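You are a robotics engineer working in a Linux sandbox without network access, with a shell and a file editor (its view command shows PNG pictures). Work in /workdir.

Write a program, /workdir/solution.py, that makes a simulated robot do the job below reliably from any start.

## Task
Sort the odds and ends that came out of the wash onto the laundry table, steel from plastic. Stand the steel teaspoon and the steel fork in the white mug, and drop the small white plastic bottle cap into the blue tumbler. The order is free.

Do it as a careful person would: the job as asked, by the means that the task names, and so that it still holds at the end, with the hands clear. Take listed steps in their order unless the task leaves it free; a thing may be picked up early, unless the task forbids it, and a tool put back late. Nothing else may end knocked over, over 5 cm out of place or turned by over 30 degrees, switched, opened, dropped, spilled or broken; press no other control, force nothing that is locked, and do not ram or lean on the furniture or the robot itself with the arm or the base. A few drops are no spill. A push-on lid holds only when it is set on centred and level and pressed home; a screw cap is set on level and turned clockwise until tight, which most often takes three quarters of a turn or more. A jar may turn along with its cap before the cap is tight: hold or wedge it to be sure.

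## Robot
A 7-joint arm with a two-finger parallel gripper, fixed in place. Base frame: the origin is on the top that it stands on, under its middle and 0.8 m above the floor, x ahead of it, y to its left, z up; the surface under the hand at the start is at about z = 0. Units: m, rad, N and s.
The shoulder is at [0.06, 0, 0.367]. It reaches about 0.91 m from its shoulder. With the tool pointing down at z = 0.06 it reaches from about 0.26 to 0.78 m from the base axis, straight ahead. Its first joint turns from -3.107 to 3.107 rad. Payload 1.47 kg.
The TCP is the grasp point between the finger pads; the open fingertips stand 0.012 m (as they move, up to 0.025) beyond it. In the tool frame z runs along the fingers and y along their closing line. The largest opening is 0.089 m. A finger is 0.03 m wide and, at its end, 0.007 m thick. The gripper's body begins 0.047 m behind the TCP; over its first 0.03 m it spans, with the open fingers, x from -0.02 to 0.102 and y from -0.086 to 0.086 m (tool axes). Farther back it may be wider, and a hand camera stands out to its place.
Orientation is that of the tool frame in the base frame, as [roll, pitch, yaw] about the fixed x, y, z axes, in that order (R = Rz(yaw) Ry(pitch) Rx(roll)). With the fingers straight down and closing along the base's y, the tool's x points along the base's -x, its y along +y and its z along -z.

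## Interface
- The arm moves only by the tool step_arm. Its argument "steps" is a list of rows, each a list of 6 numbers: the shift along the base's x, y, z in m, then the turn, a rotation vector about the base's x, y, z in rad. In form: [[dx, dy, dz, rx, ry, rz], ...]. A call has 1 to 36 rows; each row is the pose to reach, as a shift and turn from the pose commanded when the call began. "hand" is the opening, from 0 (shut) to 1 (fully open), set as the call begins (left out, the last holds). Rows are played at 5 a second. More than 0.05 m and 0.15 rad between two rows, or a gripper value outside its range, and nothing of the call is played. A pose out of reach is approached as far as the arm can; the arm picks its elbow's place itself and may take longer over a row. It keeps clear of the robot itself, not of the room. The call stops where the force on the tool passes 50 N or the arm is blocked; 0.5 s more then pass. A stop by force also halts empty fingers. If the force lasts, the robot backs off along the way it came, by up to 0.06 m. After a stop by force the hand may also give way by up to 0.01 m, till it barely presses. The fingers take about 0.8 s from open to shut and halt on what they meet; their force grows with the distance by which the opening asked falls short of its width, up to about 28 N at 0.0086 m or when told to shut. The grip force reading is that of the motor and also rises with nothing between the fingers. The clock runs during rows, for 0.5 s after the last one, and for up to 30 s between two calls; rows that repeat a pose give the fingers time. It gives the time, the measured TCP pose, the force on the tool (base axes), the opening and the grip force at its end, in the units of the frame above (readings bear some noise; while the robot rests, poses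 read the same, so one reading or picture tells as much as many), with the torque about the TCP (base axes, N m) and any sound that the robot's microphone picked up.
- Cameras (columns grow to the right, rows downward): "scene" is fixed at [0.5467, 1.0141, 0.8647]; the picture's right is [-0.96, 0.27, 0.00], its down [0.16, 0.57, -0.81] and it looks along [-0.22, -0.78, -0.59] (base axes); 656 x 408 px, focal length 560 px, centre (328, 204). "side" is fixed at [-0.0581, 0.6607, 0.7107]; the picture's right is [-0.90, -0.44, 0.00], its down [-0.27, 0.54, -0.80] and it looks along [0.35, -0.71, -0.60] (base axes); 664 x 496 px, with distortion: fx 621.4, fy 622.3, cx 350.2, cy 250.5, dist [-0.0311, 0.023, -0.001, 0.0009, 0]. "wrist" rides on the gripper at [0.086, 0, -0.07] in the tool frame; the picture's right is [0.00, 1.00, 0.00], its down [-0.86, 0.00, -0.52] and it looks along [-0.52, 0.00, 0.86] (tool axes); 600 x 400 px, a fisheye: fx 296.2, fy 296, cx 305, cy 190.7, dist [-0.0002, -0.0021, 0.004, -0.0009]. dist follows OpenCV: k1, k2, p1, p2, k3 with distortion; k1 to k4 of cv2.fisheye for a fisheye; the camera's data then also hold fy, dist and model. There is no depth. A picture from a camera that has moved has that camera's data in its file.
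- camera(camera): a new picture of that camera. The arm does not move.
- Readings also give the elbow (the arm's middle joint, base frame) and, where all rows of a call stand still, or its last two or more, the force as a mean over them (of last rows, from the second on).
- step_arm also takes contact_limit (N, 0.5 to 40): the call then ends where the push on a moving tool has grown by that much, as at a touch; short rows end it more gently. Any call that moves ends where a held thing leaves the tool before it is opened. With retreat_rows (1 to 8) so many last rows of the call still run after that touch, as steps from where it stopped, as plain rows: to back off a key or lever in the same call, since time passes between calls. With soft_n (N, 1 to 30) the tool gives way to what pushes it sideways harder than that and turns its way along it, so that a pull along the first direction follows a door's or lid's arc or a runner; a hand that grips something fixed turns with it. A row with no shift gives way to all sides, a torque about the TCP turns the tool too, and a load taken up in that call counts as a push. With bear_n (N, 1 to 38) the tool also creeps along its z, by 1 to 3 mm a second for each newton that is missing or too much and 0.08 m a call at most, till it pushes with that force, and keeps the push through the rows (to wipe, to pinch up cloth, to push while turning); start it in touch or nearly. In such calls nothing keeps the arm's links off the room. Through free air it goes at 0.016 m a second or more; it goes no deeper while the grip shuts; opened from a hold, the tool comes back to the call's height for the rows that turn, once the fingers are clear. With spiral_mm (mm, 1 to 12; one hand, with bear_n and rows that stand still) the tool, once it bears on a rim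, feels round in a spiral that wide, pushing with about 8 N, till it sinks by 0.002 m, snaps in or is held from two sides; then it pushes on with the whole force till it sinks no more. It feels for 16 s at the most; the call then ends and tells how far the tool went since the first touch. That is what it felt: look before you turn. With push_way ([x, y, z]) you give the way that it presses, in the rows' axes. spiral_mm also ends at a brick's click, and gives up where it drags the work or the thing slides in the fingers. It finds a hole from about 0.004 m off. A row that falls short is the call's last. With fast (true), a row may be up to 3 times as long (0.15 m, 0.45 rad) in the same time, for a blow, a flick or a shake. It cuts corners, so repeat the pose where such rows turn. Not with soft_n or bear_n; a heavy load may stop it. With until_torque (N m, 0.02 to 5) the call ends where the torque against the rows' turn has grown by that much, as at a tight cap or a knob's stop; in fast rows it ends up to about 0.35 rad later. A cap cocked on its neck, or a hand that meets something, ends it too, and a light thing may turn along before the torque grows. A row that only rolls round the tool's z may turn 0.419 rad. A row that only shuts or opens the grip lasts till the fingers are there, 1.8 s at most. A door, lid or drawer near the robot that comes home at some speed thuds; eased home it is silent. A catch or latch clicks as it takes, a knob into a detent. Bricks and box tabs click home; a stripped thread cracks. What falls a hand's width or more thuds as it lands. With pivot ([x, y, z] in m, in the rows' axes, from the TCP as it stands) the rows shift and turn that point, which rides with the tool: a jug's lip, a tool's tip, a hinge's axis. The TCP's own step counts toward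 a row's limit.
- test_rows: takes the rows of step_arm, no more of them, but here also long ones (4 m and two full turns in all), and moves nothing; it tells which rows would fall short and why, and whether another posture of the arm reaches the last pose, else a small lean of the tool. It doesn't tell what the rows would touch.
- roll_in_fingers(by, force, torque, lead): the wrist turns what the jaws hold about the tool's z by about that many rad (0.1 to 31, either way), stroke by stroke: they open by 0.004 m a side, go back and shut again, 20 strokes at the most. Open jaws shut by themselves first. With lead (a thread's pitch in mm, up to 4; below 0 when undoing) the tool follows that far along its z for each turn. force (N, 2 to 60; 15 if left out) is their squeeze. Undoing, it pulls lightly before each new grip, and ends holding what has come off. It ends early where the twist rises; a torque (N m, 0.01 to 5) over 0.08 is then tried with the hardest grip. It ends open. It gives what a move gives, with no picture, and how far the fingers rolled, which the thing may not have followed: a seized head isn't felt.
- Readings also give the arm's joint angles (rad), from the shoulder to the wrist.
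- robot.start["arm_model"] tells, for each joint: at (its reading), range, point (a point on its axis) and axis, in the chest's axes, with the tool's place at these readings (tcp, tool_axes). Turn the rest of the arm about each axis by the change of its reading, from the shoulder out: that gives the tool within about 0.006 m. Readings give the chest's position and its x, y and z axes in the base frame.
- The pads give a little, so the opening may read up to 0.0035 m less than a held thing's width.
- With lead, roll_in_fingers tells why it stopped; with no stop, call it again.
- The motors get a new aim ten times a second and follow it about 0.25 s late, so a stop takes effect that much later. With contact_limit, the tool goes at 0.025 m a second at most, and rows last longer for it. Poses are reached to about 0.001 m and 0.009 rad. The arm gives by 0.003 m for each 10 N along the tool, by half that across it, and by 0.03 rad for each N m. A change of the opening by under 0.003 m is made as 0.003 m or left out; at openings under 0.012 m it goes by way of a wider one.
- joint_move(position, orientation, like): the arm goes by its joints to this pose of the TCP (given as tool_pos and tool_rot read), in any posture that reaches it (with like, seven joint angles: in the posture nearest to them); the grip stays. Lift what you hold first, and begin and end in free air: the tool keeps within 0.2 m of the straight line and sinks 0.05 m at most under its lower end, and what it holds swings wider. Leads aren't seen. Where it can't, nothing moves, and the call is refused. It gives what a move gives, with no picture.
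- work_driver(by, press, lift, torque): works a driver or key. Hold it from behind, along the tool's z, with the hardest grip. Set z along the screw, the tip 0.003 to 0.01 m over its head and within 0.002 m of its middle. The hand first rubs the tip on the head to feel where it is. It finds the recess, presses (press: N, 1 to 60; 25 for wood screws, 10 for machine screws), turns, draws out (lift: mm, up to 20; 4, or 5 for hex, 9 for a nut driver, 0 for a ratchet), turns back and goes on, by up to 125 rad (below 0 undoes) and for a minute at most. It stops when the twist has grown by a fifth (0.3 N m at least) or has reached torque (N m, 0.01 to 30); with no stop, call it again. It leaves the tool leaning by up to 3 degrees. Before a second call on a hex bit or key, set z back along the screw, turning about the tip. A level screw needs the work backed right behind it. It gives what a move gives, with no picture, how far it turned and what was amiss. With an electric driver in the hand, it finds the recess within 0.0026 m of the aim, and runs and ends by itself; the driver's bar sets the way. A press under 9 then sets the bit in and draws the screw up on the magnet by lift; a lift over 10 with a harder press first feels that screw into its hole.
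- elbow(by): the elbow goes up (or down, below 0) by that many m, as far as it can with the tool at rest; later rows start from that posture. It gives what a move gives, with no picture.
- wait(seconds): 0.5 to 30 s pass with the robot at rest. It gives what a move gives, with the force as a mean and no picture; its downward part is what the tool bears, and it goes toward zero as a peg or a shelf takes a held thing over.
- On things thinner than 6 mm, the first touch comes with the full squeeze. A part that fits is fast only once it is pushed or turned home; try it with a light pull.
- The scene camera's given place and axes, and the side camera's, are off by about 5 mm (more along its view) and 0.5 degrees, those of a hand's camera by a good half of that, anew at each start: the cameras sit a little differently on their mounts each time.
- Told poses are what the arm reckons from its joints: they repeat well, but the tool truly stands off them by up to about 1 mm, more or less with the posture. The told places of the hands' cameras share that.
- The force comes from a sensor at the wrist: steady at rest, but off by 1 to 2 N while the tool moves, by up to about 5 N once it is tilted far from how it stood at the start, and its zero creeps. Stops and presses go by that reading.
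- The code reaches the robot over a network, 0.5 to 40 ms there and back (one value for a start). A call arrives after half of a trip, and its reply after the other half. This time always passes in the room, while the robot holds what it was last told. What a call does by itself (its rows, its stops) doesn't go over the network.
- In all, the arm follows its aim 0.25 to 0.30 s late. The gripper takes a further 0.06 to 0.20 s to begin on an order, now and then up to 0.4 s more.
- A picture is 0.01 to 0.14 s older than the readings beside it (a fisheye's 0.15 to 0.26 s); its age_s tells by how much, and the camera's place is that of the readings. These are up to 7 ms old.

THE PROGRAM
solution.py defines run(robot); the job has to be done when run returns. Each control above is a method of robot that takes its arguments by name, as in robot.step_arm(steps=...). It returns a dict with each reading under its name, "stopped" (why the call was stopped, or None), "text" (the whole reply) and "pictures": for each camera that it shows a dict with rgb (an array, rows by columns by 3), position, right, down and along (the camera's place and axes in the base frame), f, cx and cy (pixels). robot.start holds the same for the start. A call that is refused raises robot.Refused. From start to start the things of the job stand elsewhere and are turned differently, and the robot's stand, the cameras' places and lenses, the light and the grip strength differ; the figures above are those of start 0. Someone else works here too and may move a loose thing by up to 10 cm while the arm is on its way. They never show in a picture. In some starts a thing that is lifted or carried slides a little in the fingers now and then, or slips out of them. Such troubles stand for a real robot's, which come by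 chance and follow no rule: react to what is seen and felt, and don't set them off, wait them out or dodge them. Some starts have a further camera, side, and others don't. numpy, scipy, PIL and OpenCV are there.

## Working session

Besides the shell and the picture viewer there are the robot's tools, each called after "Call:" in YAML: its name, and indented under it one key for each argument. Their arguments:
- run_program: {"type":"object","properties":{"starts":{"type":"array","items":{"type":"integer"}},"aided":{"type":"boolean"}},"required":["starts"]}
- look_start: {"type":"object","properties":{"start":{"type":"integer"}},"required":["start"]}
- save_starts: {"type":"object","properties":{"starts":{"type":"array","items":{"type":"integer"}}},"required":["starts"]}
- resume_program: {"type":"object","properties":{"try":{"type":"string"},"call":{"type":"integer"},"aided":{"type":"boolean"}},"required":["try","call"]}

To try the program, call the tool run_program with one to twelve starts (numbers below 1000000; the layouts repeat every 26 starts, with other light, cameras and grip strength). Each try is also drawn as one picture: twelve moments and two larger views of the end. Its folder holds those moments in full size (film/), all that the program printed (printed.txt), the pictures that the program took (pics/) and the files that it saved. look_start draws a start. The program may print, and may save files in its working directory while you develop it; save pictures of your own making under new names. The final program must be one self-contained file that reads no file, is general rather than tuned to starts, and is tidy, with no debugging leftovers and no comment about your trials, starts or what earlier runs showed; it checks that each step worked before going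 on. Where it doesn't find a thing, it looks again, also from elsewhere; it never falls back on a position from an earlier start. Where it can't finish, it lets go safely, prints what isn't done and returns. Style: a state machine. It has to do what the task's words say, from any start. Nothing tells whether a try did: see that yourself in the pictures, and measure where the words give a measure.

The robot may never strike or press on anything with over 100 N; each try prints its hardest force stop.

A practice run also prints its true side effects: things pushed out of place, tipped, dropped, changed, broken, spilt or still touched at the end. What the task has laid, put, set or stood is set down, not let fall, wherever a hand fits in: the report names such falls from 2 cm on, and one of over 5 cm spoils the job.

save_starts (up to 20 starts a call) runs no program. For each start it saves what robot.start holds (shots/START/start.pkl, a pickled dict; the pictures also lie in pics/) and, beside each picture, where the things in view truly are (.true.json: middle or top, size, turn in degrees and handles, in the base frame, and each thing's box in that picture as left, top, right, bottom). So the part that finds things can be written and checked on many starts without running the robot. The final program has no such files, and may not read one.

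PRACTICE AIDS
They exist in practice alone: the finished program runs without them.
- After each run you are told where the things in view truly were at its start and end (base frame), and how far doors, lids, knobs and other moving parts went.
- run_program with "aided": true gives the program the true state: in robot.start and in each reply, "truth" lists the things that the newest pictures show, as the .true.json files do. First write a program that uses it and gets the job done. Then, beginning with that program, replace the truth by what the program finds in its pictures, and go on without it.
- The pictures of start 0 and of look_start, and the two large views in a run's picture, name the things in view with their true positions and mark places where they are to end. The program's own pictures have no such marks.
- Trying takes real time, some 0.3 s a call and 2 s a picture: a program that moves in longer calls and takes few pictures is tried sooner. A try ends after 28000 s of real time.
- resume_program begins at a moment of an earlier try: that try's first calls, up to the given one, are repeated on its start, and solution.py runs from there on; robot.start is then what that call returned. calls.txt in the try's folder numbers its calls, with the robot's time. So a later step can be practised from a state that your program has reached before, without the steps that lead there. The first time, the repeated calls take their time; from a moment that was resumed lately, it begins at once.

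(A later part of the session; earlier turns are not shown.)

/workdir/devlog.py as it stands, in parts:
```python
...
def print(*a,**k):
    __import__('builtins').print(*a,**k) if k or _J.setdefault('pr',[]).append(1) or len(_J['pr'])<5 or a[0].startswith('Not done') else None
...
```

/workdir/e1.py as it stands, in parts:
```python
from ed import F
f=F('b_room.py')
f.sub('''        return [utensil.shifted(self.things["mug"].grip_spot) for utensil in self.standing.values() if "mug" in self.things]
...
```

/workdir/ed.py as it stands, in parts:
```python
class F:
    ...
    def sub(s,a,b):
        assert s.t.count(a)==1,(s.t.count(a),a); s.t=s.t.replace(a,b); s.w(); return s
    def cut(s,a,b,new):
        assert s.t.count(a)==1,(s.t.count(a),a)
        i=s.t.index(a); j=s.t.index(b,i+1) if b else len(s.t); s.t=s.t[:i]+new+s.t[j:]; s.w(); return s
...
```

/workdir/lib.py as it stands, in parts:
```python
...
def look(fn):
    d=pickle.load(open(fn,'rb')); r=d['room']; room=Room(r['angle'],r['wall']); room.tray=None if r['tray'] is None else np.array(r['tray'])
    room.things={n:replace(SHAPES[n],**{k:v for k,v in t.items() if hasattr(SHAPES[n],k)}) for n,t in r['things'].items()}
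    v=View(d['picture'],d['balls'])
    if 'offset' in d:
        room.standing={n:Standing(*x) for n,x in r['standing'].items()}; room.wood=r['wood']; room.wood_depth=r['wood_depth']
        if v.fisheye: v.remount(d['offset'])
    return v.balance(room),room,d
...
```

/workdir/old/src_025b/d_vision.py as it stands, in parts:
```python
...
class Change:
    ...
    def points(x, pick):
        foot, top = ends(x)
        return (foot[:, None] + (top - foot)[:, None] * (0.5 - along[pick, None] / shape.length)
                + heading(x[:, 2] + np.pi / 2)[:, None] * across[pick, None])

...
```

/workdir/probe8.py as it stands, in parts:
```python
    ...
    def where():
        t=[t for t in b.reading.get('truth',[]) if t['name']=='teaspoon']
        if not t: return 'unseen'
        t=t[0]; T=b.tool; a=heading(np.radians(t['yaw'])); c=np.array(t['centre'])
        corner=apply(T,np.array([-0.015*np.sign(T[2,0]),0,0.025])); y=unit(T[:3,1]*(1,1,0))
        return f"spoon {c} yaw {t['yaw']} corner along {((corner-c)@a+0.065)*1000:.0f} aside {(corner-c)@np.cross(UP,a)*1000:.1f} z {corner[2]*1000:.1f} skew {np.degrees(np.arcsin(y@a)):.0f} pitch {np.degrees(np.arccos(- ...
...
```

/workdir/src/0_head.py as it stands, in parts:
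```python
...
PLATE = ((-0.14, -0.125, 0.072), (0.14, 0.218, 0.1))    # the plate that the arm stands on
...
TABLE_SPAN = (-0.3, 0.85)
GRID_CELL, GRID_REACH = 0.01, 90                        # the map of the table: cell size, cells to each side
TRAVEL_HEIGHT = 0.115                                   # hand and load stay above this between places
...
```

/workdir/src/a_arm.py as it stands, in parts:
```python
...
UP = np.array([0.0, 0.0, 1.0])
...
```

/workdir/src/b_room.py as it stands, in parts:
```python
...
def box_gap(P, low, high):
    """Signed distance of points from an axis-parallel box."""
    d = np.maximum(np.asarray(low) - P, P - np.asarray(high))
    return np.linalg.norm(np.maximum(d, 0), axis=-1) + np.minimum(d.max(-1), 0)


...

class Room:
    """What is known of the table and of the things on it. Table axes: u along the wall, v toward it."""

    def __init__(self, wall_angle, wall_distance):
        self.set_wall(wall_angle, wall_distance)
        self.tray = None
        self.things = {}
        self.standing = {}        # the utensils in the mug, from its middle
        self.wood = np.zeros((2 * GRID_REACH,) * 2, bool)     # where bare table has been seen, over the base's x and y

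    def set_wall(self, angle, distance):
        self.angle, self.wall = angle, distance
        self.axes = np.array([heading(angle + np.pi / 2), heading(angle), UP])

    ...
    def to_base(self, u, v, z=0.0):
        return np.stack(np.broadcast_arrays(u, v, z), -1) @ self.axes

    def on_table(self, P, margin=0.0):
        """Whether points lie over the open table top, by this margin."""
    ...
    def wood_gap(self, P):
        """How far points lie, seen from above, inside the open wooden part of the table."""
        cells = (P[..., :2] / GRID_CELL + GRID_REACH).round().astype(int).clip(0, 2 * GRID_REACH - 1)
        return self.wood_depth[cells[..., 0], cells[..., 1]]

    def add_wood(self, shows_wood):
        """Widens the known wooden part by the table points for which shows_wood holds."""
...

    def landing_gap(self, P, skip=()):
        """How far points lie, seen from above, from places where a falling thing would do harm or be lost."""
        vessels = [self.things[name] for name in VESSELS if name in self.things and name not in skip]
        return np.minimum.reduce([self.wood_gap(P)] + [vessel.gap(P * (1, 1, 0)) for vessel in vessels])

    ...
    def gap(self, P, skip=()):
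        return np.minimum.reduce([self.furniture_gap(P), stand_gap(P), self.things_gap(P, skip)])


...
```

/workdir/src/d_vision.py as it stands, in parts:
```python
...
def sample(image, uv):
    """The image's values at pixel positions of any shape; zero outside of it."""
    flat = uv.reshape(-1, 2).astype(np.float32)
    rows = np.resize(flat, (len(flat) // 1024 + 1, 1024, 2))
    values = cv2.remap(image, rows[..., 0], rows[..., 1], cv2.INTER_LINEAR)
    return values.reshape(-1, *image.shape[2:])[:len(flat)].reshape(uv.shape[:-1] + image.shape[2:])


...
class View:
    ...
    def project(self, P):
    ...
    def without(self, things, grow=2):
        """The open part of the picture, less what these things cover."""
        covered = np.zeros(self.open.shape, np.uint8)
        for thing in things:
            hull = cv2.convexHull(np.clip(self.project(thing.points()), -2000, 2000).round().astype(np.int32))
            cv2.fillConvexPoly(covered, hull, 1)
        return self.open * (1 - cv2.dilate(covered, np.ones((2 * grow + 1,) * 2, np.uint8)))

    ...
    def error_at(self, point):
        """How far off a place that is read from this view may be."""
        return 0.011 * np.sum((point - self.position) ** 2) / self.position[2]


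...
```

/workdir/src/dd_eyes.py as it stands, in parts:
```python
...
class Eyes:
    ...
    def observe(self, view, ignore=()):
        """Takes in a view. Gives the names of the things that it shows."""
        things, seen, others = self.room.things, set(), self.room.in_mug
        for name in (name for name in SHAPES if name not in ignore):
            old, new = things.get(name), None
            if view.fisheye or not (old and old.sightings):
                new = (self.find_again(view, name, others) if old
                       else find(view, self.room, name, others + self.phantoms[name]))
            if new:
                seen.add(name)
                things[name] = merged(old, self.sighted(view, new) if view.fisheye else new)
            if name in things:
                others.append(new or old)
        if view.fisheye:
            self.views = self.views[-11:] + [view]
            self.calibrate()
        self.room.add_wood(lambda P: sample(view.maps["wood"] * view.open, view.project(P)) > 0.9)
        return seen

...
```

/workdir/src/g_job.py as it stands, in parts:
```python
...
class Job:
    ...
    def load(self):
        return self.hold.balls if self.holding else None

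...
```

```bash
cd /workdir && cat src/c_things.py lib.py devlog.py t16.py t59.py t60.py t63.py probe2.py
```

```text
# ---------------------------------------------------------------- the things

@dataclass(frozen=True)
class Round:
    """A mug, tumbler or cap. at: its middle over the table; lying: None, or the way from its foot to its mouth."""
    colour: str
    foot: float
    rim: float
    height: float
    at: tuple = (0.0, 0.0)
    lying: float = None
    ears: tuple = ()          # the ways in which a handle may stand out
    score: float = 0.0
    error: float = 0.0        # how far off its place may be
    sightings: tuple = ()

    @property
    def is_vessel(self):
        return self.height > 0.05

    def axis_ends(self, at, lying):
        at = np.concatenate([at, np.zeros_like(at[..., :1])], -1)
        if lying is None:
            return at, at + self.height * UP
        half = heading(lying) * self.height / 2
        return at - half + self.foot * UP, at + half + self.rim * UP

    def rings(self, at, lying, count=24):
        """Points round the foot and the rim, for many places at once."""
        foot, mouth = self.axis_ends(at, lying)
        first = heading(np.zeros(len(at)) if lying is None else lying + np.pi / 2)
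        second = np.cross(unit(mouth - foot), first)
        angle = np.linspace(0, 2 * np.pi, count, endpoint=False)[:, None]
        ring = first[:, None] * np.cos(angle) + second[:, None] * np.sin(angle)
        return np.concatenate([foot[:, None] + self.foot * ring, mouth[:, None] + self.rim * ring], 1)

    def points(self):
        return self.rings(np.array([self.at]), None if self.lying is None else np.array([self.lying]))[0]

    @property
    def middle(self):
        return self.points().mean(0)

    @property
    def grip_spot(self):
        return np.r_[self.at, 0]

    @property
    def landmark(self):
        """The point of it that a view pins down best."""
        return np.r_[self.at, 0.8 * self.height if self.lying is None else self.rim]

    def moved(self, grip_spot, angle):
        return replace(self, at=tuple(grip_spot[:2]))

    def gap(self, P, hollow=False):
        if self.lying is not None:
            return rod_gap(P, *self.axis_ends(np.array(self.at), self.lying), self.rim)
        gap = post_gap(P, self.at, self.rim, self.height, self.rim - 0.004 if hollow else None)
        if len(self.ears):
            ears = self.at + 0.057 * heading(np.array(self.ears))[:, :2]
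            gap = np.minimum(gap, post_gap(P[..., None, :], ears.T, 0.014, self.height - 0.008).min(-1))
        return gap


@dataclass(frozen=True)
class Utensil:
    """A flat fork or spoon. at: its middle; yaw: the way from its handle to its head."""
    length: float
    handle: tuple             # its length, its width at the end and at the neck
    tines: bool
    at: tuple = (0.0, 0.0)
    yaw: float = 0.0
    score: float = 0.0
    error: float = 0.0
    sightings: tuple = ()
    is_vessel = False

    def width(self, from_end):
        return np.interp(from_end, [0, self.handle[0]], self.handle[1:])

    def covers(self, along, across):
        """Whether the points, given from its middle, lie on it."""
        s, across = along + self.length / 2, np.abs(across)
        head = (s - self.handle[0]) / (self.length - self.handle[0])
        if self.tines:
            on_tine = (across - 0.002) % 0.007 < 0.003
            on_head = (head >= 0) & (head <= 1) & (across < 0.012) & ((head < 0.39) | on_tine)
        else:
            on_head = np.hypot(2 * head - 1, across / 0.0125) < 1
        return on_head | ((s > 0) & (head < 0.05) & (across < self.width(s) / 2))

    def spot(self, from_end):
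        """The point on its middle line this far from the handle's end."""
        return np.r_[self.at, 0.002] + np.multiply.outer(np.asarray(from_end) - self.length / 2, heading(self.yaw))

    @property
    def grip_spot(self):
        return self.spot(0.01)

    def turned(self, angle, from_end):
        """The same utensil, turned about this spot."""
        at = self.spot(from_end) + (self.length / 2 - from_end) * heading(self.yaw + angle)
        return replace(self, at=tuple(at[:2]), yaw=self.yaw + angle)

    def moved(self, grip_spot, angle):
        return replace(self, at=tuple((self.middle + grip_spot - self.grip_spot)[:2])).turned(angle, 0.01)

    def points(self):
        side = heading(self.yaw + np.pi / 2) * 0.012
        line = self.spot(np.linspace(0, self.length, 6))
        return np.vstack([line - side, line + side])

    @property
    def middle(self):
        return self.spot(self.length / 2)

    landmark = middle

    def gap(self, P, hollow=False):
        ends = self.spot([0.005, self.handle[0], self.handle[0] + 0.008, self.length - 0.008]) - 0.006 * UP
        return np.minimum(rod_gap(P, *ends[:2], 0.009), rod_gap(P, *ends[2:], 0.014))


@dataclass(frozen=True)
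class Standing:
    """A utensil that stands in the mug, from the tip of its head to the end of its handle."""
    foot: np.ndarray
    top: np.ndarray

    def shifted(self, by):
        return Standing(self.foot + by, self.top + by)

    def at_height(self, z):
        return self.foot + (self.top - self.foot) * (z - self.foot[2]) / (self.top - self.foot)[2]

    def points(self):
        return (np.array([self.foot, self.top])[:, None] + 0.01 * heading(np.arange(4) * np.pi / 2)).reshape(-1, 3)

    def handle_gap(self, P):
        """Distance from the part that stands out of the mug."""
        return rod_gap(P, self.at_height(0.08), self.top, 0.007)

    def gap(self, P):
        along, length = unit(self.top - self.foot), np.linalg.norm(self.top - self.foot)
        across = unit(np.cross(UP, along) + 1e-9)
        Q = (P - self.foot) @ np.array([along, across, np.cross(along, across)]).T
        return np.minimum(box_gap(Q, (0, -0.012, -0.002), (0.3 * length, 0.012, 0.002)),
                          box_gap(Q, (0, -0.005, -0.002), (length, 0.005, 0.002)))


def has_moved(old, new):
    apart = np.linalg.norm(new.points()[:, None] - old.points(), axis=-1)
    turned = apart.diagonal() if isinstance(old, Utensil) else apart.min(1)
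    return max(np.linalg.norm(new.middle - old.middle), turned.mean()) > old.error + new.error + 0.003


def merged(old, new):
    """What is known of a thing after a new look at it."""
    if old is None or has_moved(old, new):
        return new
    best = replace(new if new.error < 1.3 * old.error else old, sightings=old.sightings + new.sightings)
    if isinstance(best, Round):
        return replace(best, ears=tuple(way for way in new.ears if way in old.ears) or new.ears)
    return best


SHAPES = {
    "tumbler": Round("blue", 0.028, 0.0375, 0.105),
    "mug": Round("white", 0.039, 0.041, 0.085),
    "cap": Round("white", 0.017, 0.017, 0.016),
    "fork": Utensil(0.185, (0.1285, 0.017, 0.006), True),
    "teaspoon": Utensil(0.13, (0.09, 0.012, 0.0045), False),
}
import glob as _g
for _f in sorted(_g.glob('/workdir/src/*.py')): exec(compile(open(_f).read(),_f,'exec'))
from dev import load,starts,save,tile,pic
np.set_printoptions(precision=3,suppress=True,linewidth=200)
NAMES={'tumbler':'plastic tumbler','mug':'enamel mug','cap':'bottle cap','fork':'fork','teaspoon':'teaspoon'}
def rballs(arm,q,op):
    F=arm.frames(q); hb=hand_balls(op)
    return np.vstack([np.c_[arm.link_balls(F)[0],LINK_BALLS[:,4]],np.c_[apply(F[0,6]@arm.tool,hb[:,:3]),hb[:,3]]])
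def layout(l):
    T={}
    for s in starts():
        if s%26==l: T.update(load(s)[1])
    out={}
    for n,t in NAMES.items():
        if t in T:
            c=T[t]['centre']; yaw=np.radians(T[t]['yaw'])
            if n=='mug': c=np.array(c)-0.0147*heading(yaw); out[n]=replace(SHAPES[n],at=tuple(c[:2]),ears=(yaw-0.26,yaw,yaw+0.26))
            elif n in('fork','teaspoon'): out[n]=replace(SHAPES[n],at=tuple(c[:2]),yaw=yaw)
            else: out[n]=replace(SHAPES[n],at=tuple(c[:2]),lying=(np.radians(94) if c[2]<0.05 and n=='tumbler' else None))
    if 'mug' not in out and 'mug' in T:
        yaw=np.radians(T['mug']['yaw']); out['mug']=replace(SHAPES['mug'],at=tuple(T['mug']['top'][:2]),ears=(yaw-0.26,yaw,yaw+0.26))
    return out
import pickle
def look(fn):
    d=pickle.load(open(fn,'rb')); r=d['room']; room=Room(r['angle'],r['wall']); room.tray=None if r['tray'] is None else np.array(r['tray'])
    room.things={n:replace(SHAPES[n],**{k:v for k,v in t.items() if hasattr(SHAPES[n],k)}) for n,t in r['things'].items()}
    v=View(d['picture'],d['balls'])
    if 'offset' in d:
        room.standing={n:Standing(*x) for n,x in r['standing'].items()}; room.wood=r['wood']; room.wood_depth=r['wood_depth']
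        if v.fisheye: v.remount(d['offset'])
    return v.balance(room),room,d
def looks(run): return sorted(_g.glob(f'/workdir/runs/{run}*/look_*.pkl'))
# development logging (never part of the final program)
import time as _t, pickle as _p, traceback as _tb
np.set_printoptions(precision=4,suppress=True,linewidth=200)
_N={'tumbler':'plastic tumbler','mug':'enamel mug','cap':'bottle cap','fork':'fork','teaspoon':'teaspoon'}
_L=open('log.txt','w'); _J={'n':0,'pic':0,'truth':{}}
def _log(*a):
    if _L.tell()>2e6: raise SystemExit("log too long")
    print(*a,file=_L,flush=True)
_call=Body.call
def _c(self,control,**k):
    try: r=_call(self,control,**k)
    except Setback as e:
        _log('   REFUSED',control,'q',self.q,'->',np.array(k.get('like',0)),np.array(k.get('position',0))); raise
    _J['n']+=1; R=self.reading; job=_J.get('job')
    tr={n:t for t in R.get('truth',[]) for n,m in _N.items() if t['name']==m}
    for n,t in tr.items():
        o=_J['truth'].get(n)
        if o and np.linalg.norm(np.subtract(o['centre'],t['centre']))>0.004 and not(job and job.holding and job.name==n): _log('   MOVED',n,o['centre'],'->',t['centre'],t['yaw'],t['tilt'])
    _J['truth'].update(tr)
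    if control!='wait':
        extra=''
        if job and job.holding and job.name in tr:
            t=tr[job.name]; c=apply(np.linalg.inv(self.tool),np.array(t['centre'])); off=((c-job.hold.spine.mean(0))*1000).round(1); extra=f" off={off}"
            if np.linalg.norm(off-_J.get('off',off*0))>4: extra+=' SLID'; _J['off']=off
        elif job and not job.holding: _J.pop('off',0)
        odd=[x for x in R if x not in _J.setdefault('keys',set(R)) and x not in('mean force','taken') and not x.startswith(('joints allow','stopped'))]
        for x in odd: extra+=f' {x}: {R.pop(x)}'
        _log(f"  {_J['n']} {control} {k.get('camera','')}{k.get('hand','')} cl={k.get('contact_limit','')} t={R['time']:.1f} p={np.array(R['tool_pos'])} f={np.array(R['contact_force'])} m={np.array(R['moment'])} w={R['grip_width']} g={R['grasp_force']}",
             ('dq=%.2f'%np.abs(self.q-k['like']).max()) if 'like' in k else '',('LEFT' if 'left the tool' in r else 'TOUCH' if 'as much as was asked' in r else r[:90]) if r else '',extra)
    return r
Body.call=_c
_obs=Eyes.observe
def _o(self,view,ignore=()):
    t0=_t.time(); seen=_obs(self,view,ignore); out=[]
    for n,t in self.room.things.items():
        tr=_J['truth'].get(n); e=''
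        if tr:
            c=np.array(tr['centre'])[:2]
            if n=='mug': c=c-0.0147*heading(np.radians(tr['yaw']))[:2]; e=f" ears{len(t.ears)}{'' if any(np.cos(w-np.radians(tr['yaw']))>0.98 for w in t.ears) else 'MISS'}"
            e=f" d={np.linalg.norm(c-t.at)*1000:.1f}"+e
            if isinstance(t,Utensil): e+=f" dy={(np.degrees(t.yaw)-tr['yaw']+180)%360-180:.0f}"
        out.append(f"{'*' if n in seen else ''}{n[:4]} {t.score:.2f} e={t.error*1000:.0f}{e}"+('' if tr else f' {np.array(t.at)}'))
    r=self.room
    _log('   OBS',' | '.join(out),f'{_t.time()-t0:.1f}s',(self.offset*1000).round(1),f'wall {r.wall:.3f} {np.degrees(r.angle):.1f}','' if r.tray is None else f'tray {r.tray[1,0]:.3f} {r.tray[0,1]:.3f}'); return seen
Eyes.observe=_o
_look=Job.look
def _lk(self,camera='wrist'):
    v=_look(self,camera); r=self.room
    _p.dump(dict(picture=self.body.reading['pictures'][camera],balls=self.body.balls(self.hold.cover if self.holding else None),offset=self.eyes.offset,
        room=r.__dict__|{'things':{n:{k:x for k,x in t.__dict__.items() if k!='sightings'} for n,t in r.things.items()},'standing':{n:(t.foot,t.top) for n,t in r.standing.items()}},truth=dict(_J['truth']),state=_J.get('state'),name=self.name,tool=self.body.tool,q=self.body.q,
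        spine=self.hold.spine if self.holding else None,placed=set(self.placed),camera=camera),open(f"look_{_J['n']:03d}.pkl",'wb'))
    return v
Job.look=_lk
_fs=fit_standing
_lt=lies_there
def lies_there(*a):
    v=_lt(*a); _log('   NOTE lies',v); return v
def fit_standing(edges,shape,alone):
    v,s,o=_fs(edges,shape,alone); tr=_J['truth'].get('fork' if shape.tines else 'teaspoon'); d=s.top-s.foot
    _log(f"   NOTE standing {'fork' if shape.tines else 'spoon'} {v:.2f} lean {np.degrees(np.arccos(unit(d)[2])):.0f}", f"true lean {90-tr['tilt']} z {tr['centre'][2]} d={((s.top+s.foot)/2+edges.mug.grip_spot-tr['centre'])*1000}" if tr else ''); return v,s,o
_fc=floor_contrast
def floor_contrast(*a):
    v=_fc(*a); _log(f'   NOTE floor {v:.2f}'); return v
_rt=Planner.route
def _r(self,a,b,opening,load=None,landing=None,rounds=60):
    t0=_t.time(); r=_rt(self,a,b,opening,load,landing,rounds)
    if load is not None or r is None: _log('   ROUTE','careful' if landing else 'plain',None if r is None else len(r),f'dq={np.linalg.norm(a-b):.1f} {_t.time()-t0:.1f}s')
    return r
Planner.route=_r
def _wrap(name):
    f=getattr(Job,name)
    def g(self):
        _J['job']=self; _J['state']=name; _log('STATE',name,self.name,f"[{_t.time()-_J.setdefault('t0',_t.time()):.0f}s]")
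        try: r=f(self)
        except Setback as e: _log('SETBACK',self.name,name,e); raise
        except Exception: _log('SETBACK CRASH',_tb.format_exc()); raise
        if name=='approach' and self.hold:
            T=self.hold.line[-1]; u=self.hold.thing
            if isinstance(u,Utensil): a=heading(u.yaw); _log(f'   HOLD pitch {np.degrees(np.arcsin(T[:3,2]@a)):.0f}{"B" if T[:3,0]@a>0 else "A"} w={self.hold.width:.4f} shift={self.shifting} spine={self.hold.spine.ravel()}')
        return r
    setattr(Job,name,g)
for _s in State: _wrap(_s.name.lower())
def print(*a,**k):
    __import__('builtins').print(*a,**k) if k or _J.setdefault('pr',[]).append(1) or len(_J['pr'])<5 or a[0].startswith('Not done') else None
def run(robot):
    _J['truth'].update({n:t for t in robot.start.get('truth',[]) for n,m in _N.items() if t['name']==m})
    Job(robot).run()
from lib import *
import time,sys
from multiprocessing import Pool
def setup(l):
    st,_=load(l); arm=Arm(st); b=rballs(arm,st['joint angles'],0.089)
    V={n:View(p,b) for n,p in st['pictures'].items()}; room=Room(*find_wall(V.values())[:2])
    for v in V.values(): v.balance(room)
    room.tray=np.array([(-0.35,room.wall-0.252,-1),(0.012,room.wall,0.039)]); room.things=layout(l)
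    if 'mug' not in room.things: room.things['mug']=find_round(V['side'],room,SHAPES['mug'])
    room.things['tumbler']=replace(room.things['tumbler'],lying=None); room.things.pop('cap',0)
    room.add_wood(lambda P:(P@room.axes[0])<0.43)
    job=Job.__new__(Job); job.room=room; job.planner=Planner(arm,room); job.holding=False; job.tries=Counter(); job.shifts=Counter(); job.misses=[]
    job.body=type('B',(),dict(q=np.array([room.angle+0.9,0,0,2.3,0,0.8,0])))
    return job
def hd(h):
    T=h.line[-1]; a=heading(h.thing.yaw); return f'{np.degrees(np.arcsin(T[:3,2]@a)):.0f}{"B" if T[:3,0]@a>0 else "A"}'+('s' if len(h.onward) else '')
def one(a):
    l,order=a; job=setup(l); room=job.room; out=f'{l:2d} {order[0][0]}:'; t0=time.time()
    for name in order:
        job.name=name
        for k in range(6):
            job.tries[name]+=1
            o=next(job.holds(),None)
            if o is None: out+=f' {name[0]} NONE'; break
            h,p,sh=o; th=room.things.pop(name)
            if sh and len(h.onward):
                new=h.set_down_at(h.onward[-4]); room.things[name]=new; job.shifts[name]+=1
                out+=f' skim({hd(h)[:-1]} {np.linalg.norm(new.middle-th.middle)*100:.0f}cm {np.degrees((new.yaw-th.yaw+np.pi)%(2*np.pi)-np.pi):.0f})'; continue
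            if sh:
                o=next(job.options(onto_free_place(room,name,h),job.opening,h.balls,(),p[0]),None)
                if o is None: out+=' NOPLACE'; break
                room.things[name]=h.set_down_at(o[0][-1]); out+=' shift'; continue
            L,p2,c=next(job.options(into_mug(h,room),job.opening,h.balls,('in mug',),p[-1]))
            top,bot=apply(L[-1],h.spine); d=unit(top-bot); ah=unit(d*(1,1,0)); mug=room.things['mug']
            S=np.linspace(0,1,17); P=np.array([apply(shifted(L[-1],(L[1]-L[-1])[:3,3]*s),h.shank) for s in S])
            cl=[o.gap(P).min(-1) for o in room.in_mug]
            cl=[f'{g[4:,0].min()*1000:.0f} touch at {(S*79)[g[:,0]<0.002].max(initial=0):.0f}/{(S*79)[g[:,1]<0.002].max(initial=0):.0f}' for g in cl]
            ent=(apply(L[1],h.spine)[1][:2]-mug.at)@ah[:2]
            out+=f' | {name[0]} {hd(h):4s} way {np.degrees(np.arctan2(d[1],d[0])-room.angle+np.pi)%360-180:4.0f} lean {np.degrees(np.arccos(d[2])):.0f} c={c:.1f} dq={np.linalg.norm(p2[0]-p[-1]):.1f}'
            off=bot[:2]-mug.at; side=off-(off@ah[:2])*ah[:2]; foot=np.r_[mug.at+side-ah[:2]*0.024,MUG_FLOOR]
            room.standing[name]=Standing(foot,foot+SHAPES[name].length*(UP*np.cos(0.62)+ah*np.sin(0.62))).shifted(-mug.grip_spot)
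            break
    return out+f' [{time.time()-t0:.0f}s]'
if __name__=='__main__':
    order={'f':('fork','teaspoon'),'t':('teaspoon','fork')}[sys.argv[1]]
    with Pool(2) as p:
        for r in p.imap(one,[(l,order) for l in (list(map(int,sys.argv[2:])) or range(26))]): print(r,flush=True)
# wood maps at the end of aided runs, in table axes
from lib import *
import glob,pickle
T=[]
for d in sorted(glob.glob('runs/04[3678]_*')+glob.glob('runs/058*')+glob.glob('runs/061*')):
    fs=sorted(glob.glob(d+'/look_*.pkl'))
    if not fs: continue
    r=pickle.load(open(fs[-1],'rb'))['room']
    u,v=np.meshgrid(np.arange(-0.2,0.85,0.005),np.arange(0,-0.6,-0.005)); P=np.stack([u,v+r['wall'],0*u],-1)@r['axes']
    c=(P[...,:2]/GRID_CELL+GRID_REACH).round().astype(int).clip(0,179)
    im=np.stack([r['wood'][c[...,0],c[...,1]]*255,(r['wood_depth'][c[...,0],c[...,1]]>0)*160,(r['wood_depth'][c[...,0],c[...,1]]>0.025)*255],-1).astype(np.uint8)
    im[:,126]=(0,255,0); im=cv2.resize(im,None,fx=1.5,fy=1.5,interpolation=0); cv2.putText(im,d[-13:],(3,170),0,0.45,(255,255,255),1); T.append(im)
while len(T)%5: T.append(T[0]*0)
cv2.imwrite('pics/m.png',np.vstack([np.hstack(T[i:i+5]) for i in range(0,len(T),5)]))
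from lib import *
import glob,json
def pv(fn):
    j=json.load(open(fn[:-3]+'json')); j['rgb']=cv2.imread(fn)[...,::-1]
    if j.get('model')=='fisheye':
        A=np.array([j['right'],j['down'],j['along']]); C=np.array([[0,1,0],[-0.857,0,-0.515],[-0.515,0,0.857]]); R=A.T@C
        T=pose(np.array(j['position'])-R@WRIST_CAMERA,R); hb=hand_balls(0.06); b=np.c_[apply(T,hb[:,:3]),hb[:,3]+0.004]
    else: b=np.array([[0,0,5,0.01]])
    return View(j,b)
if __name__=='__main__':
    u,v=np.meshgrid(np.arange(0.1,0.85,0.005),np.arange(0,-0.6,-0.005)); room=Room(0,0.446); P=room.to_base(u,v+room.wall); T=[]
    for fn in sorted(glob.glob('runs/062_start3019/pics/*.png')):
        if int(fn.split('/')[-1][:3])>200: break
        V=pv(fn); uv=V.project(P); im=sample(V.rgb,uv); w=sample(V.maps['wood']*V.open,uv)>0.9
        im[w]=im[w]//2+(0,120,0); im=np.ascontiguousarray(im[...,::-1]); im=cv2.resize(im,None,fx=1.3,fy=1.3); cv2.putText(im,fn[-13:-4],(3,150),0,0.45,(0,255,255),1); T.append(im)
    while len(T)%8: T.append(T[0]*0)
    cv2.imwrite('pics/m.png',np.vstack([np.hstack(T[i:i+8]) for i in range(0,len(T),8)]))
from t60 import *
room=Room(0,0.446); tr=replace(SHAPES['teaspoon'],at=(0.245,0.42),yaw=np.radians(-5))
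T=[]
for fn in sorted(glob.glob('runs/062_start3019/pics/*wrist.png')):
    n=int(fn.split('/')[-1][:3])
    if n<270: continue
    V=pv(fn).balance(room)
    if V.share_seen(tr)<0.5: continue
    f=fit_utensil(V,room,tr); g=find_utensil(V,room,SHAPES['teaspoon'],(),tr.at,0.06)
    print(n,V.position.round(2),round(V.share_seen(tr),2),'true %.2f'%f.score,np.round(f.at,3),round(np.degrees(f.yaw)),'| found %.2f'%g.score,np.round(g.at,3),round(np.degrees(g.yaw)))
    m=(tr.middle@room.axes.T)[:2]; fl=FlatMap(V,room,(),m-0.14,m+0.14,0.001)
    u,v=np.meshgrid(np.arange(m[0]-0.14,m[0]+0.14,0.001),np.arange(m[1]-0.14,m[1]+0.14,0.001)); im=sample(V.rgb,V.project(room.to_base(u,v,0.002)))[...,::-1]
    t=np.hstack([im[50:230,100:180],np.dstack([fl.odd*255]*3).astype(np.uint8)[50:230,100:180]]).copy(); cv2.putText(t,f'{n} {f.score:.2f}',(2,12),0,0.4,(0,255,255),1); T.append(t)
while len(T)%9: T.append(T[0]*0)
cv2.imwrite('pics/m.png',np.vstack([np.hstack(T[i:i+9]) for i in range(0,len(T),9)]))
def run(robot):
    job=Job(robot); job.placed=set(LIFTED); job.start_pictures={}
    for c in ('scene','side','wrist'):
        try: job.start_pictures[c]=job.body.picture(c)
        except Setback: pass
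    job.run()
LIFTED=('cap','fork')
MAX_TRIES=4
```

View /workdir/start0/pics/000_scene.png

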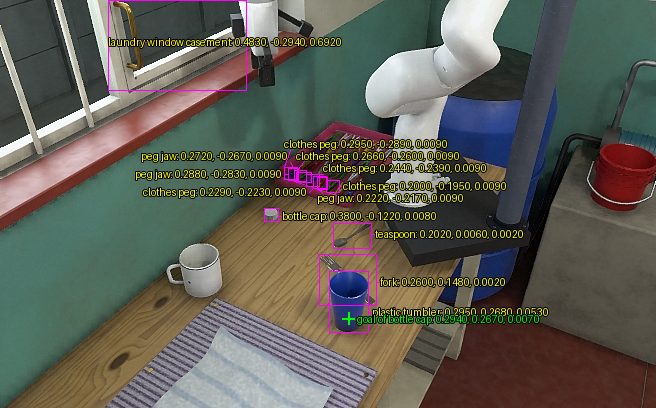

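```bash
cd /workdir && cat ed.py build.py sh.sh; ls runs | tail -40; ls runs/062_start3019 runs/062_start3019/pics | head -120; cat runs/062_start3019/printed.txt; sed -n 270,296p src/d_vision.py
```

```text
class F:
    def __init__(s,p): s.p='/workdir/src/'+p; s.t=open(s.p).read()
    def sub(s,a,b):
        assert s.t.count(a)==1,(s.t.count(a),a); s.t=s.t.replace(a,b); s.w(); return s
    def cut(s,a,b,new):
        assert s.t.count(a)==1,(s.t.count(a),a)
        i=s.t.index(a); j=s.t.index(b,i+1) if b else len(s.t); s.t=s.t[:i]+new+s.t[j:]; s.w(); return s
    def w(s): open(s.p,'w').write(s.t)
import glob,sys
parts=[open(f).read().rstrip('\n') for f in sorted(glob.glob('/workdir/src/*.py'))]
s='\n\n\n'.join(parts)+'\n'
for f in sys.argv[1:]: s+='\n\n'+open(f).read()
open('/workdir/solution.py','w').write(s)
#!/bin/bash
# short view of a log: sh.sh RUN [all]
f=$(ls -d /workdir/runs/$1* | tail -1)/log.txt
if [ "$2" = all ]; then grep -v 'camera wrist' $f | cut -c1-${3:-210}; else grep -E 'SETBACK|SLID|MOVED|HOLD|NOTE|blocked|leant|left' $f | cut -c1-${3:-210}; fi
048_start2028
048_start2029
048_start2030
048_start2032
048_start2033
049_start2032
050_start2032
051_start2032
052_start3000
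052_start3001
052_start3002
052_start3003
052_start3004
052_start3005
053_start3005
054_start2032
055_start3005
055_start3006
055_start3007
055_start3008
055_start3009
055_start3010
056_start3011
056_start3012
056_start3013
056_start3014
056_start3015
056_start3016
057_start2005
058_start2005
059_start3
060_start0
060_start1
061_start2005
062_start3017
062_start3018
062_start3019
062_start3020
062_start3021
062_start3022
runs/062_start3019:
calls.txt
film
film.png
pics
printed.txt
solution.py

runs/062_start3019/pics:
000_scene.json
000_scene.png
000_side.json
000_side.png
000_wrist.json
000_wrist.png
008_wrist.json
008_wrist.png
015_wrist.json
015_wrist.png
019_wrist.json
019_wrist.png
025_wrist.json
025_wrist.png
049_wrist.json
049_wrist.png
053_wrist.json
053_wrist.png
056_wrist.json
056_wrist.png
064_wrist.json
064_wrist.png
076_scene.json
076_scene.png
078_wrist.json
078_wrist.png
080_side.json
080_side.png
085_scene.json
085_scene.png
087_wrist.json
087_wrist.png
089_side.json
089_side.png
097_wrist.json
097_wrist.png
101_wrist.json
101_wrist.png
104_wrist.json
104_wrist.png
109_wrist.json
109_wrist.png
116_wrist.json
116_wrist.png
129_wrist.json
129_wrist.png
132_wrist.json
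132_wrist.png
135_wrist.json
135_wrist.png
142_wrist.json
142_wrist.png
150_wrist.json
150_wrist.png
160_scene.json
160_scene.png
162_wrist.json
162_wrist.png
164_side.json
164_side.png
168_scene.json
168_scene.png
170_wrist.json
170_wrist.png
172_side.json
172_side.png
178_wrist.json
178_wrist.png
183_wrist.json
183_wrist.png
186_wrist.json
186_wrist.png
192_wrist.json
192_wrist.png
200_wrist.json
200_wrist.png
211_wrist.json
211_wrist.png
214_wrist.json
214_wrist.png
217_wrist.json
217_wrist.png
223_wrist.json
223_wrist.png
228_wrist.json
228_wrist.png
235_wrist.json
235_wrist.png
238_wrist.json
238_wrist.png
241_wrist.json
241_wrist.png
249_wrist.json
249_wrist.png
258_wrist.json
258_wrist.png
261_wrist.json
261_wrist.png
264_wrist.json
264_wrist.png
275_wrist.json
275_wrist.png
277_scene.json
277_scene.png
279_side.json
279_side.png
282_wrist.json
282_wrist.png
284_scene.json
284_scene.png
286_side.json
teaspoon, grasp: the jaws shut to 0.0000 m, not to 0.0120 m
teaspoon, grasp: the jaws shut to 0.0000 m, not to 0.0120 m
teaspoon, drag: the hand did not arrive: stopped in row 2: the force on the tool passed its limit at 59 N (the readings are from after the stop); the commanded pose is now the measured one
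teaspoon, verify: it is not to be seen in the mug
teaspoon, inspect: the teaspoon is not where it was
teaspoon, grasp: the jaws shut to 0.0000 m, not to 0.0120 m
teaspoon, grasp: the jaws shut to 0.0000 m, not to 0.0120 m
teaspoon, grasp: the jaws shut to 0.0000 m, not to 0.0120 m
The cap is in the tumbler.
The fork is in the mug.
Not done: the teaspoon was not seen to be in the mug.
The tumbler was found on its side, and has been laid back.
        return np.ones((int(length / cell) | 1, int(width / cell) | 1))

    cloth = cv2.morphologyEx(valid * (wood < 0.5), cv2.MORPH_CLOSE, block(0.014, 0.014)) * valid
    cloth *= cv2.dilate(cv2.morphologyEx(cloth, cv2.MORPH_OPEN, block(0.04, 0.04)), block(0.3, 0))
    plain, ground = valid - cloth, rgb
    if plain.any():
        nearest = distance_transform_edt(plain == 0, return_distances=False, return_indices=True)
        wide = cv2.blur(rgb * plain[..., None], (41, 41)) / (cv2.blur(plain, (41, 41))[..., None] + 1e-6)
        ground = np.where(plain[..., None] > 0, rgb, wide[tuple(nearest)])
    ground = cv2.medianBlur(ground.clip(0, 255).astype(np.uint8), int(0.05 / cell) | 1)
    rows, columns = np.nonzero(cloth)
    along = np.arange(-5, 6)[:, None] * int(0.016 / cell) + rows
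    there = (along >= 0) & (along < len(rgb)) & (valid[along % len(rgb), columns] > 0)
    samples = np.sort(np.where(there[..., None], rgb[along % len(rgb), columns], np.inf), 0)
    ground[rows, columns] = samples[there.sum(0) // 2, np.arange(len(rows))]
    return ground


class FlatMap:
    """The table from above as one view shows it, marked where something narrow differs from what lies round it."""

    def __init__(self, view, room, others, low, high, cell):
        self.room, self.low, self.cell = room, np.array(low), cell
        u, v = np.meshgrid(np.arange(low[0], high[0], cell), np.arange(low[1], high[1], cell))
        P = room.to_base(u, v, 0.002)
        uv = view.project(P)
        tray = cv2.dilate(cv2.morphologyEx(view.maps["pink"], cv2.MORPH_OPEN, np.ones((3, 3))), np.ones((7, 7)))
```

```bash
cd /workdir && cat > e.py <<'EOF'
from ed import F
F('0_head.py').sub("GRID_CELL, GRID_REACH = 0.01, 90                        # the map of the table: cell size, cells to each side",
"GRID_CELL, GRID_REACH = 0.005, 180                      # the map of the table: cell size, cells to each side\n"
"GRID = np.stack(np.mgrid[-GRID_REACH:GRID_REACH, -GRID_REACH:GRID_REACH, :1], -1)[:, :, 0] * GRID_CELL")
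f=F('b_room.py')
f.sub('''class Room:
''','''def map_value(values, P):
    """What a map over GRID holds under these points."""
    cells = (P[..., :2] / GRID_CELL + GRID_REACH).round().astype(int).clip(0, 2 * GRID_REACH - 1)
    return values[cells[..., 0], cells[..., 1]]


def reshaped(mask, operation, size):
    """A mask over GRID, opened, closed or widened with a disc this wide."""
    disc = cv2.getStructuringElement(cv2.MORPH_ELLIPSE, (round(size / GRID_CELL) | 1,) * 2)
    return cv2.morphologyEx(mask.astype(np.uint8), operation, disc) > 0


def depth_in(mask):
    """For each cell of GRID, how far it lies inside the mask."""
    if not mask.any():
        return np.full(mask.shape, -1.0)
    return np.where(mask, distance_transform_edt(mask) - 0.5, 0.5 - distance_transform_edt(~mask)) * GRID_CELL


class Room:
''')
f.sub('''        self.wood = np.zeros((2 * GRID_REACH,) * 2, bool)     # where bare table has been seen, over the base's x and y
''','''        self.votes = np.zeros(GRID.shape[:2])
        self.wood_depth = self.cloth_depth = depth_in(self.votes > 0)
''')
f.cut('''        cells = (P[..., :2] / GRID_CELL + GRID_REACH).round().astype(int).clip(0, 2 * GRID_REACH - 1)
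        return self.wood_depth''','''    def landing_gap''','''        return map_value(self.wood_depth, P)

    def cloth_gap(self, P):
        """How far points lie, seen from above, from the mat; its edge is a step higher than a utensil."""
        return -map_value(self.cloth_depth, P)

    def add_votes(self, votes):
        """Brings the maps up to date with a view's votes on each cell: above 0 for bare wood, below 0 against it."""
        self.votes += votes
        table = self.on_table(GRID) & (box_gap(GRID + PLATE[0][2] * UP, *PLATE) > 0)
        wood = self.votes > 0
        for thing in self.things.values():
            if thing.is_vessel:
                wood |= thing.gap(GRID) < 0.01
        covered = reshaped(table & ~wood & (self.votes < 0), cv2.MORPH_OPEN, 0.025)
        cloth = covered & reshaped(reshaped(covered, cv2.MORPH_OPEN, 0.1), cv2.MORPH_DILATE, 0.05)
        self.wood_depth = depth_in(reshaped(wood, cv2.MORPH_CLOSE, 0.06) & table & ~cloth)
        self.cloth_depth = depth_in(cloth)

''')
F('dd_eyes.py').sub('''        self.room.add_wood(lambda P: sample(view.maps["wood"] * view.open, view.project(P)) > 0.9)
''','''        votes = (2 * view.maps["wood"] - 1) * view.without(others)
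        self.room.add_votes(sample(votes, view.project(GRID)) / view.error_at(GRID) ** 2)
''')
F('d_vision.py').sub('''        return 0.011 * np.sum((point - self.position) ** 2) / self.position[2]''','''        return 0.011 * np.sum((point - self.position) ** 2, -1) / self.position[2]''')
EOF
python e.py
sed -i "s/room.wood=r\['wood'\]; room.wood_depth=r\['wood_depth'\]/room.__dict__.update({k:r[k] for k in ('votes','wood_depth','cloth_depth') if 'votes' in r})/" lib.py
sed -i "s/room.add_wood(lambda P:(P@room.axes\[0\])<0.43)/room.add_votes(np.where(GRID@room.axes[0]<0.43,1.,-1.))/" t16.py
cat > t64.py <<'EOF'
# voted maps, replayed from the looks of aided runs
from lib import *
import glob,pickle,sys,time
from multiprocessing import Pool
def draw(room,label):
    u,v=np.meshgrid(np.arange(-0.2,0.85,0.004),np.arange(0,-0.6,-0.004)); P=room.to_base(u,v+room.wall)
    w=room.wood_gap(P); c=room.cloth_gap(P)
    im=np.stack([(c<0)*255,(w>0)*160,(w>0.025)*255],-1).astype(np.uint8); im[:,int(0.63/0.004)]|=np.array([0,255,0],np.uint8)
    cv2.putText(im,label,(3,145),0,0.4,(255,255,255),1); return im
def one(d):
    fs=sorted(glob.glob(d+'/look_*.pkl')); R=None; out=[]; k=0; edges=[]
    for fn in fs:
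        dd=pickle.load(open(fn,'rb'))
        if dd['state'] in('grasp','carry','deliver'): continue
        v,room,dd=look(fn)
        if R is None: R=room
        R.set_wall(room.angle,room.wall); R.tray=room.tray; R.things=room.things; R.standing=room.standing
        others=R.in_mug+list(R.things.values()); t0=time.time()
        R.add_votes(sample((2*v.maps['wood']-1)*v.without(others),v.project(GRID))/v.error_at(GRID)**2); k+=1
        us=np.arange(0.3,0.6,0.001); c=R.cloth_gap(R.to_base(us[None],R.wall-np.array([0.15,0.25,0.35,0.45])[:,None]))<0
        edges.append([us[x.argmax()] if x.any() else 0 for x in c])
        if k==3: out.append(draw(R,d[-13:]))
    out.append(draw(R,f'{k} looks'))
    print(d[-13:],np.array(edges)[[2,-1]].ravel(),f'{time.time()-t0:.2f}s',flush=True)
    return np.hstack(out)
if __name__=='__main__':
    ds=[d for d in sorted(glob.glob('runs/04[678]_*')+glob.glob('runs/061*')+glob.glob('runs/043*')) if len(glob.glob(d+'/look_*.pkl'))>6]
    with Pool(2) as p: T=p.map(one,ds)
    while len(T)%3: T.append(T[0]*0)
    cv2.imwrite('pics/m.png',np.vstack([np.hstack(T[i:i+3]) for i in range(0,len(T),3)]))
EOF
OMP_NUM_THREADS=1 python t64.py
```

```text
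043_start2015 [0.518 0.482 0.481 0.481 0.    0.485 0.479 0.48 ] 0.05s
043_start2003 [0.549 0.423 0.43  0.43  0.    0.43  0.429 0.428] 0.07s
043_start2016 [0.    0.448 0.433 0.443 0.    0.438 0.433 0.443] 0.07s
043_start2011 [0.    0.433 0.433 0.433 0.    0.434 0.433 0.433] 0.05s
043_start2013 [0.523 0.424 0.426 0.43  0.    0.431 0.43  0.427] 0.05s
043_start2014 [0.    0.428 0.433 0.428 0.    0.428 0.428 0.428] 0.05s
046_start2019 [0.    0.435 0.429 0.43  0.    0.43  0.431 0.431] 0.06s
046_start2020 [0.47  0.461 0.463 0.463 0.47  0.461 0.463 0.463] 0.04s
046_start2023 [0.    0.457 0.433 0.558 0.    0.438 0.433 0.433] 0.05s
046_start2026 [0.    0.428 0.429 0.43  0.    0.431 0.43  0.428] 0.05s
047_start2020 [0.    0.479 0.48  0.481 0.    0.478 0.479 0.48 ] 0.05s
047_start2021 [0.    0.485 0.484 0.483 0.    0.485 0.484 0.483] 0.04s
047_start2022 [0.    0.433 0.428 0.428 0.    0.428 0.428 0.428] 0.05s
043_start2017 [0.553 0.486 0.488 0.482 0.    0.48  0.481 0.481] 0.05s
047_start2024 [0.    0.43  0.429 0.435 0.    0.43  0.431 0.431] 0.05s
043_start2018 [0.    0.519 0.478 0.483 0.    0.483 0.483 0.483] 0.05s
047_start2025 [0.579 0.434 0.428 0.433 0.    0.433 0.433 0.433] 0.06s
047_start2027 [0.487 0.436 0.435 0.433 0.    0.429 0.43  0.433] 0.05s
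048_start2029 [0.    0.436 0.435 0.433 0.551 0.436 0.43  0.433] 0.06s
048_start2030 [0.464 0.431 0.432 0.445 0.    0.431 0.432 0.432] 0.05s
048_start2005 [0.467 0.432 0.433 0.433 0.    0.433 0.433 0.433] 0.05s
048_start2028 [0.512 0.483 0.482 0.481 0.    0.48  0.479 0.479] 0.04s
048_start2032 [0.56  0.433 0.431 0.432 0.    0.429 0.43  0.43 ] 0.06s
061_start2005 [0.477 0.432 0.433 0.433 0.    0.433 0.433 0.433] 0.06s
048_start2033 [0.    0.434 0.433 0.433 0.    0.433 0.433 0.433] 0.06s
```

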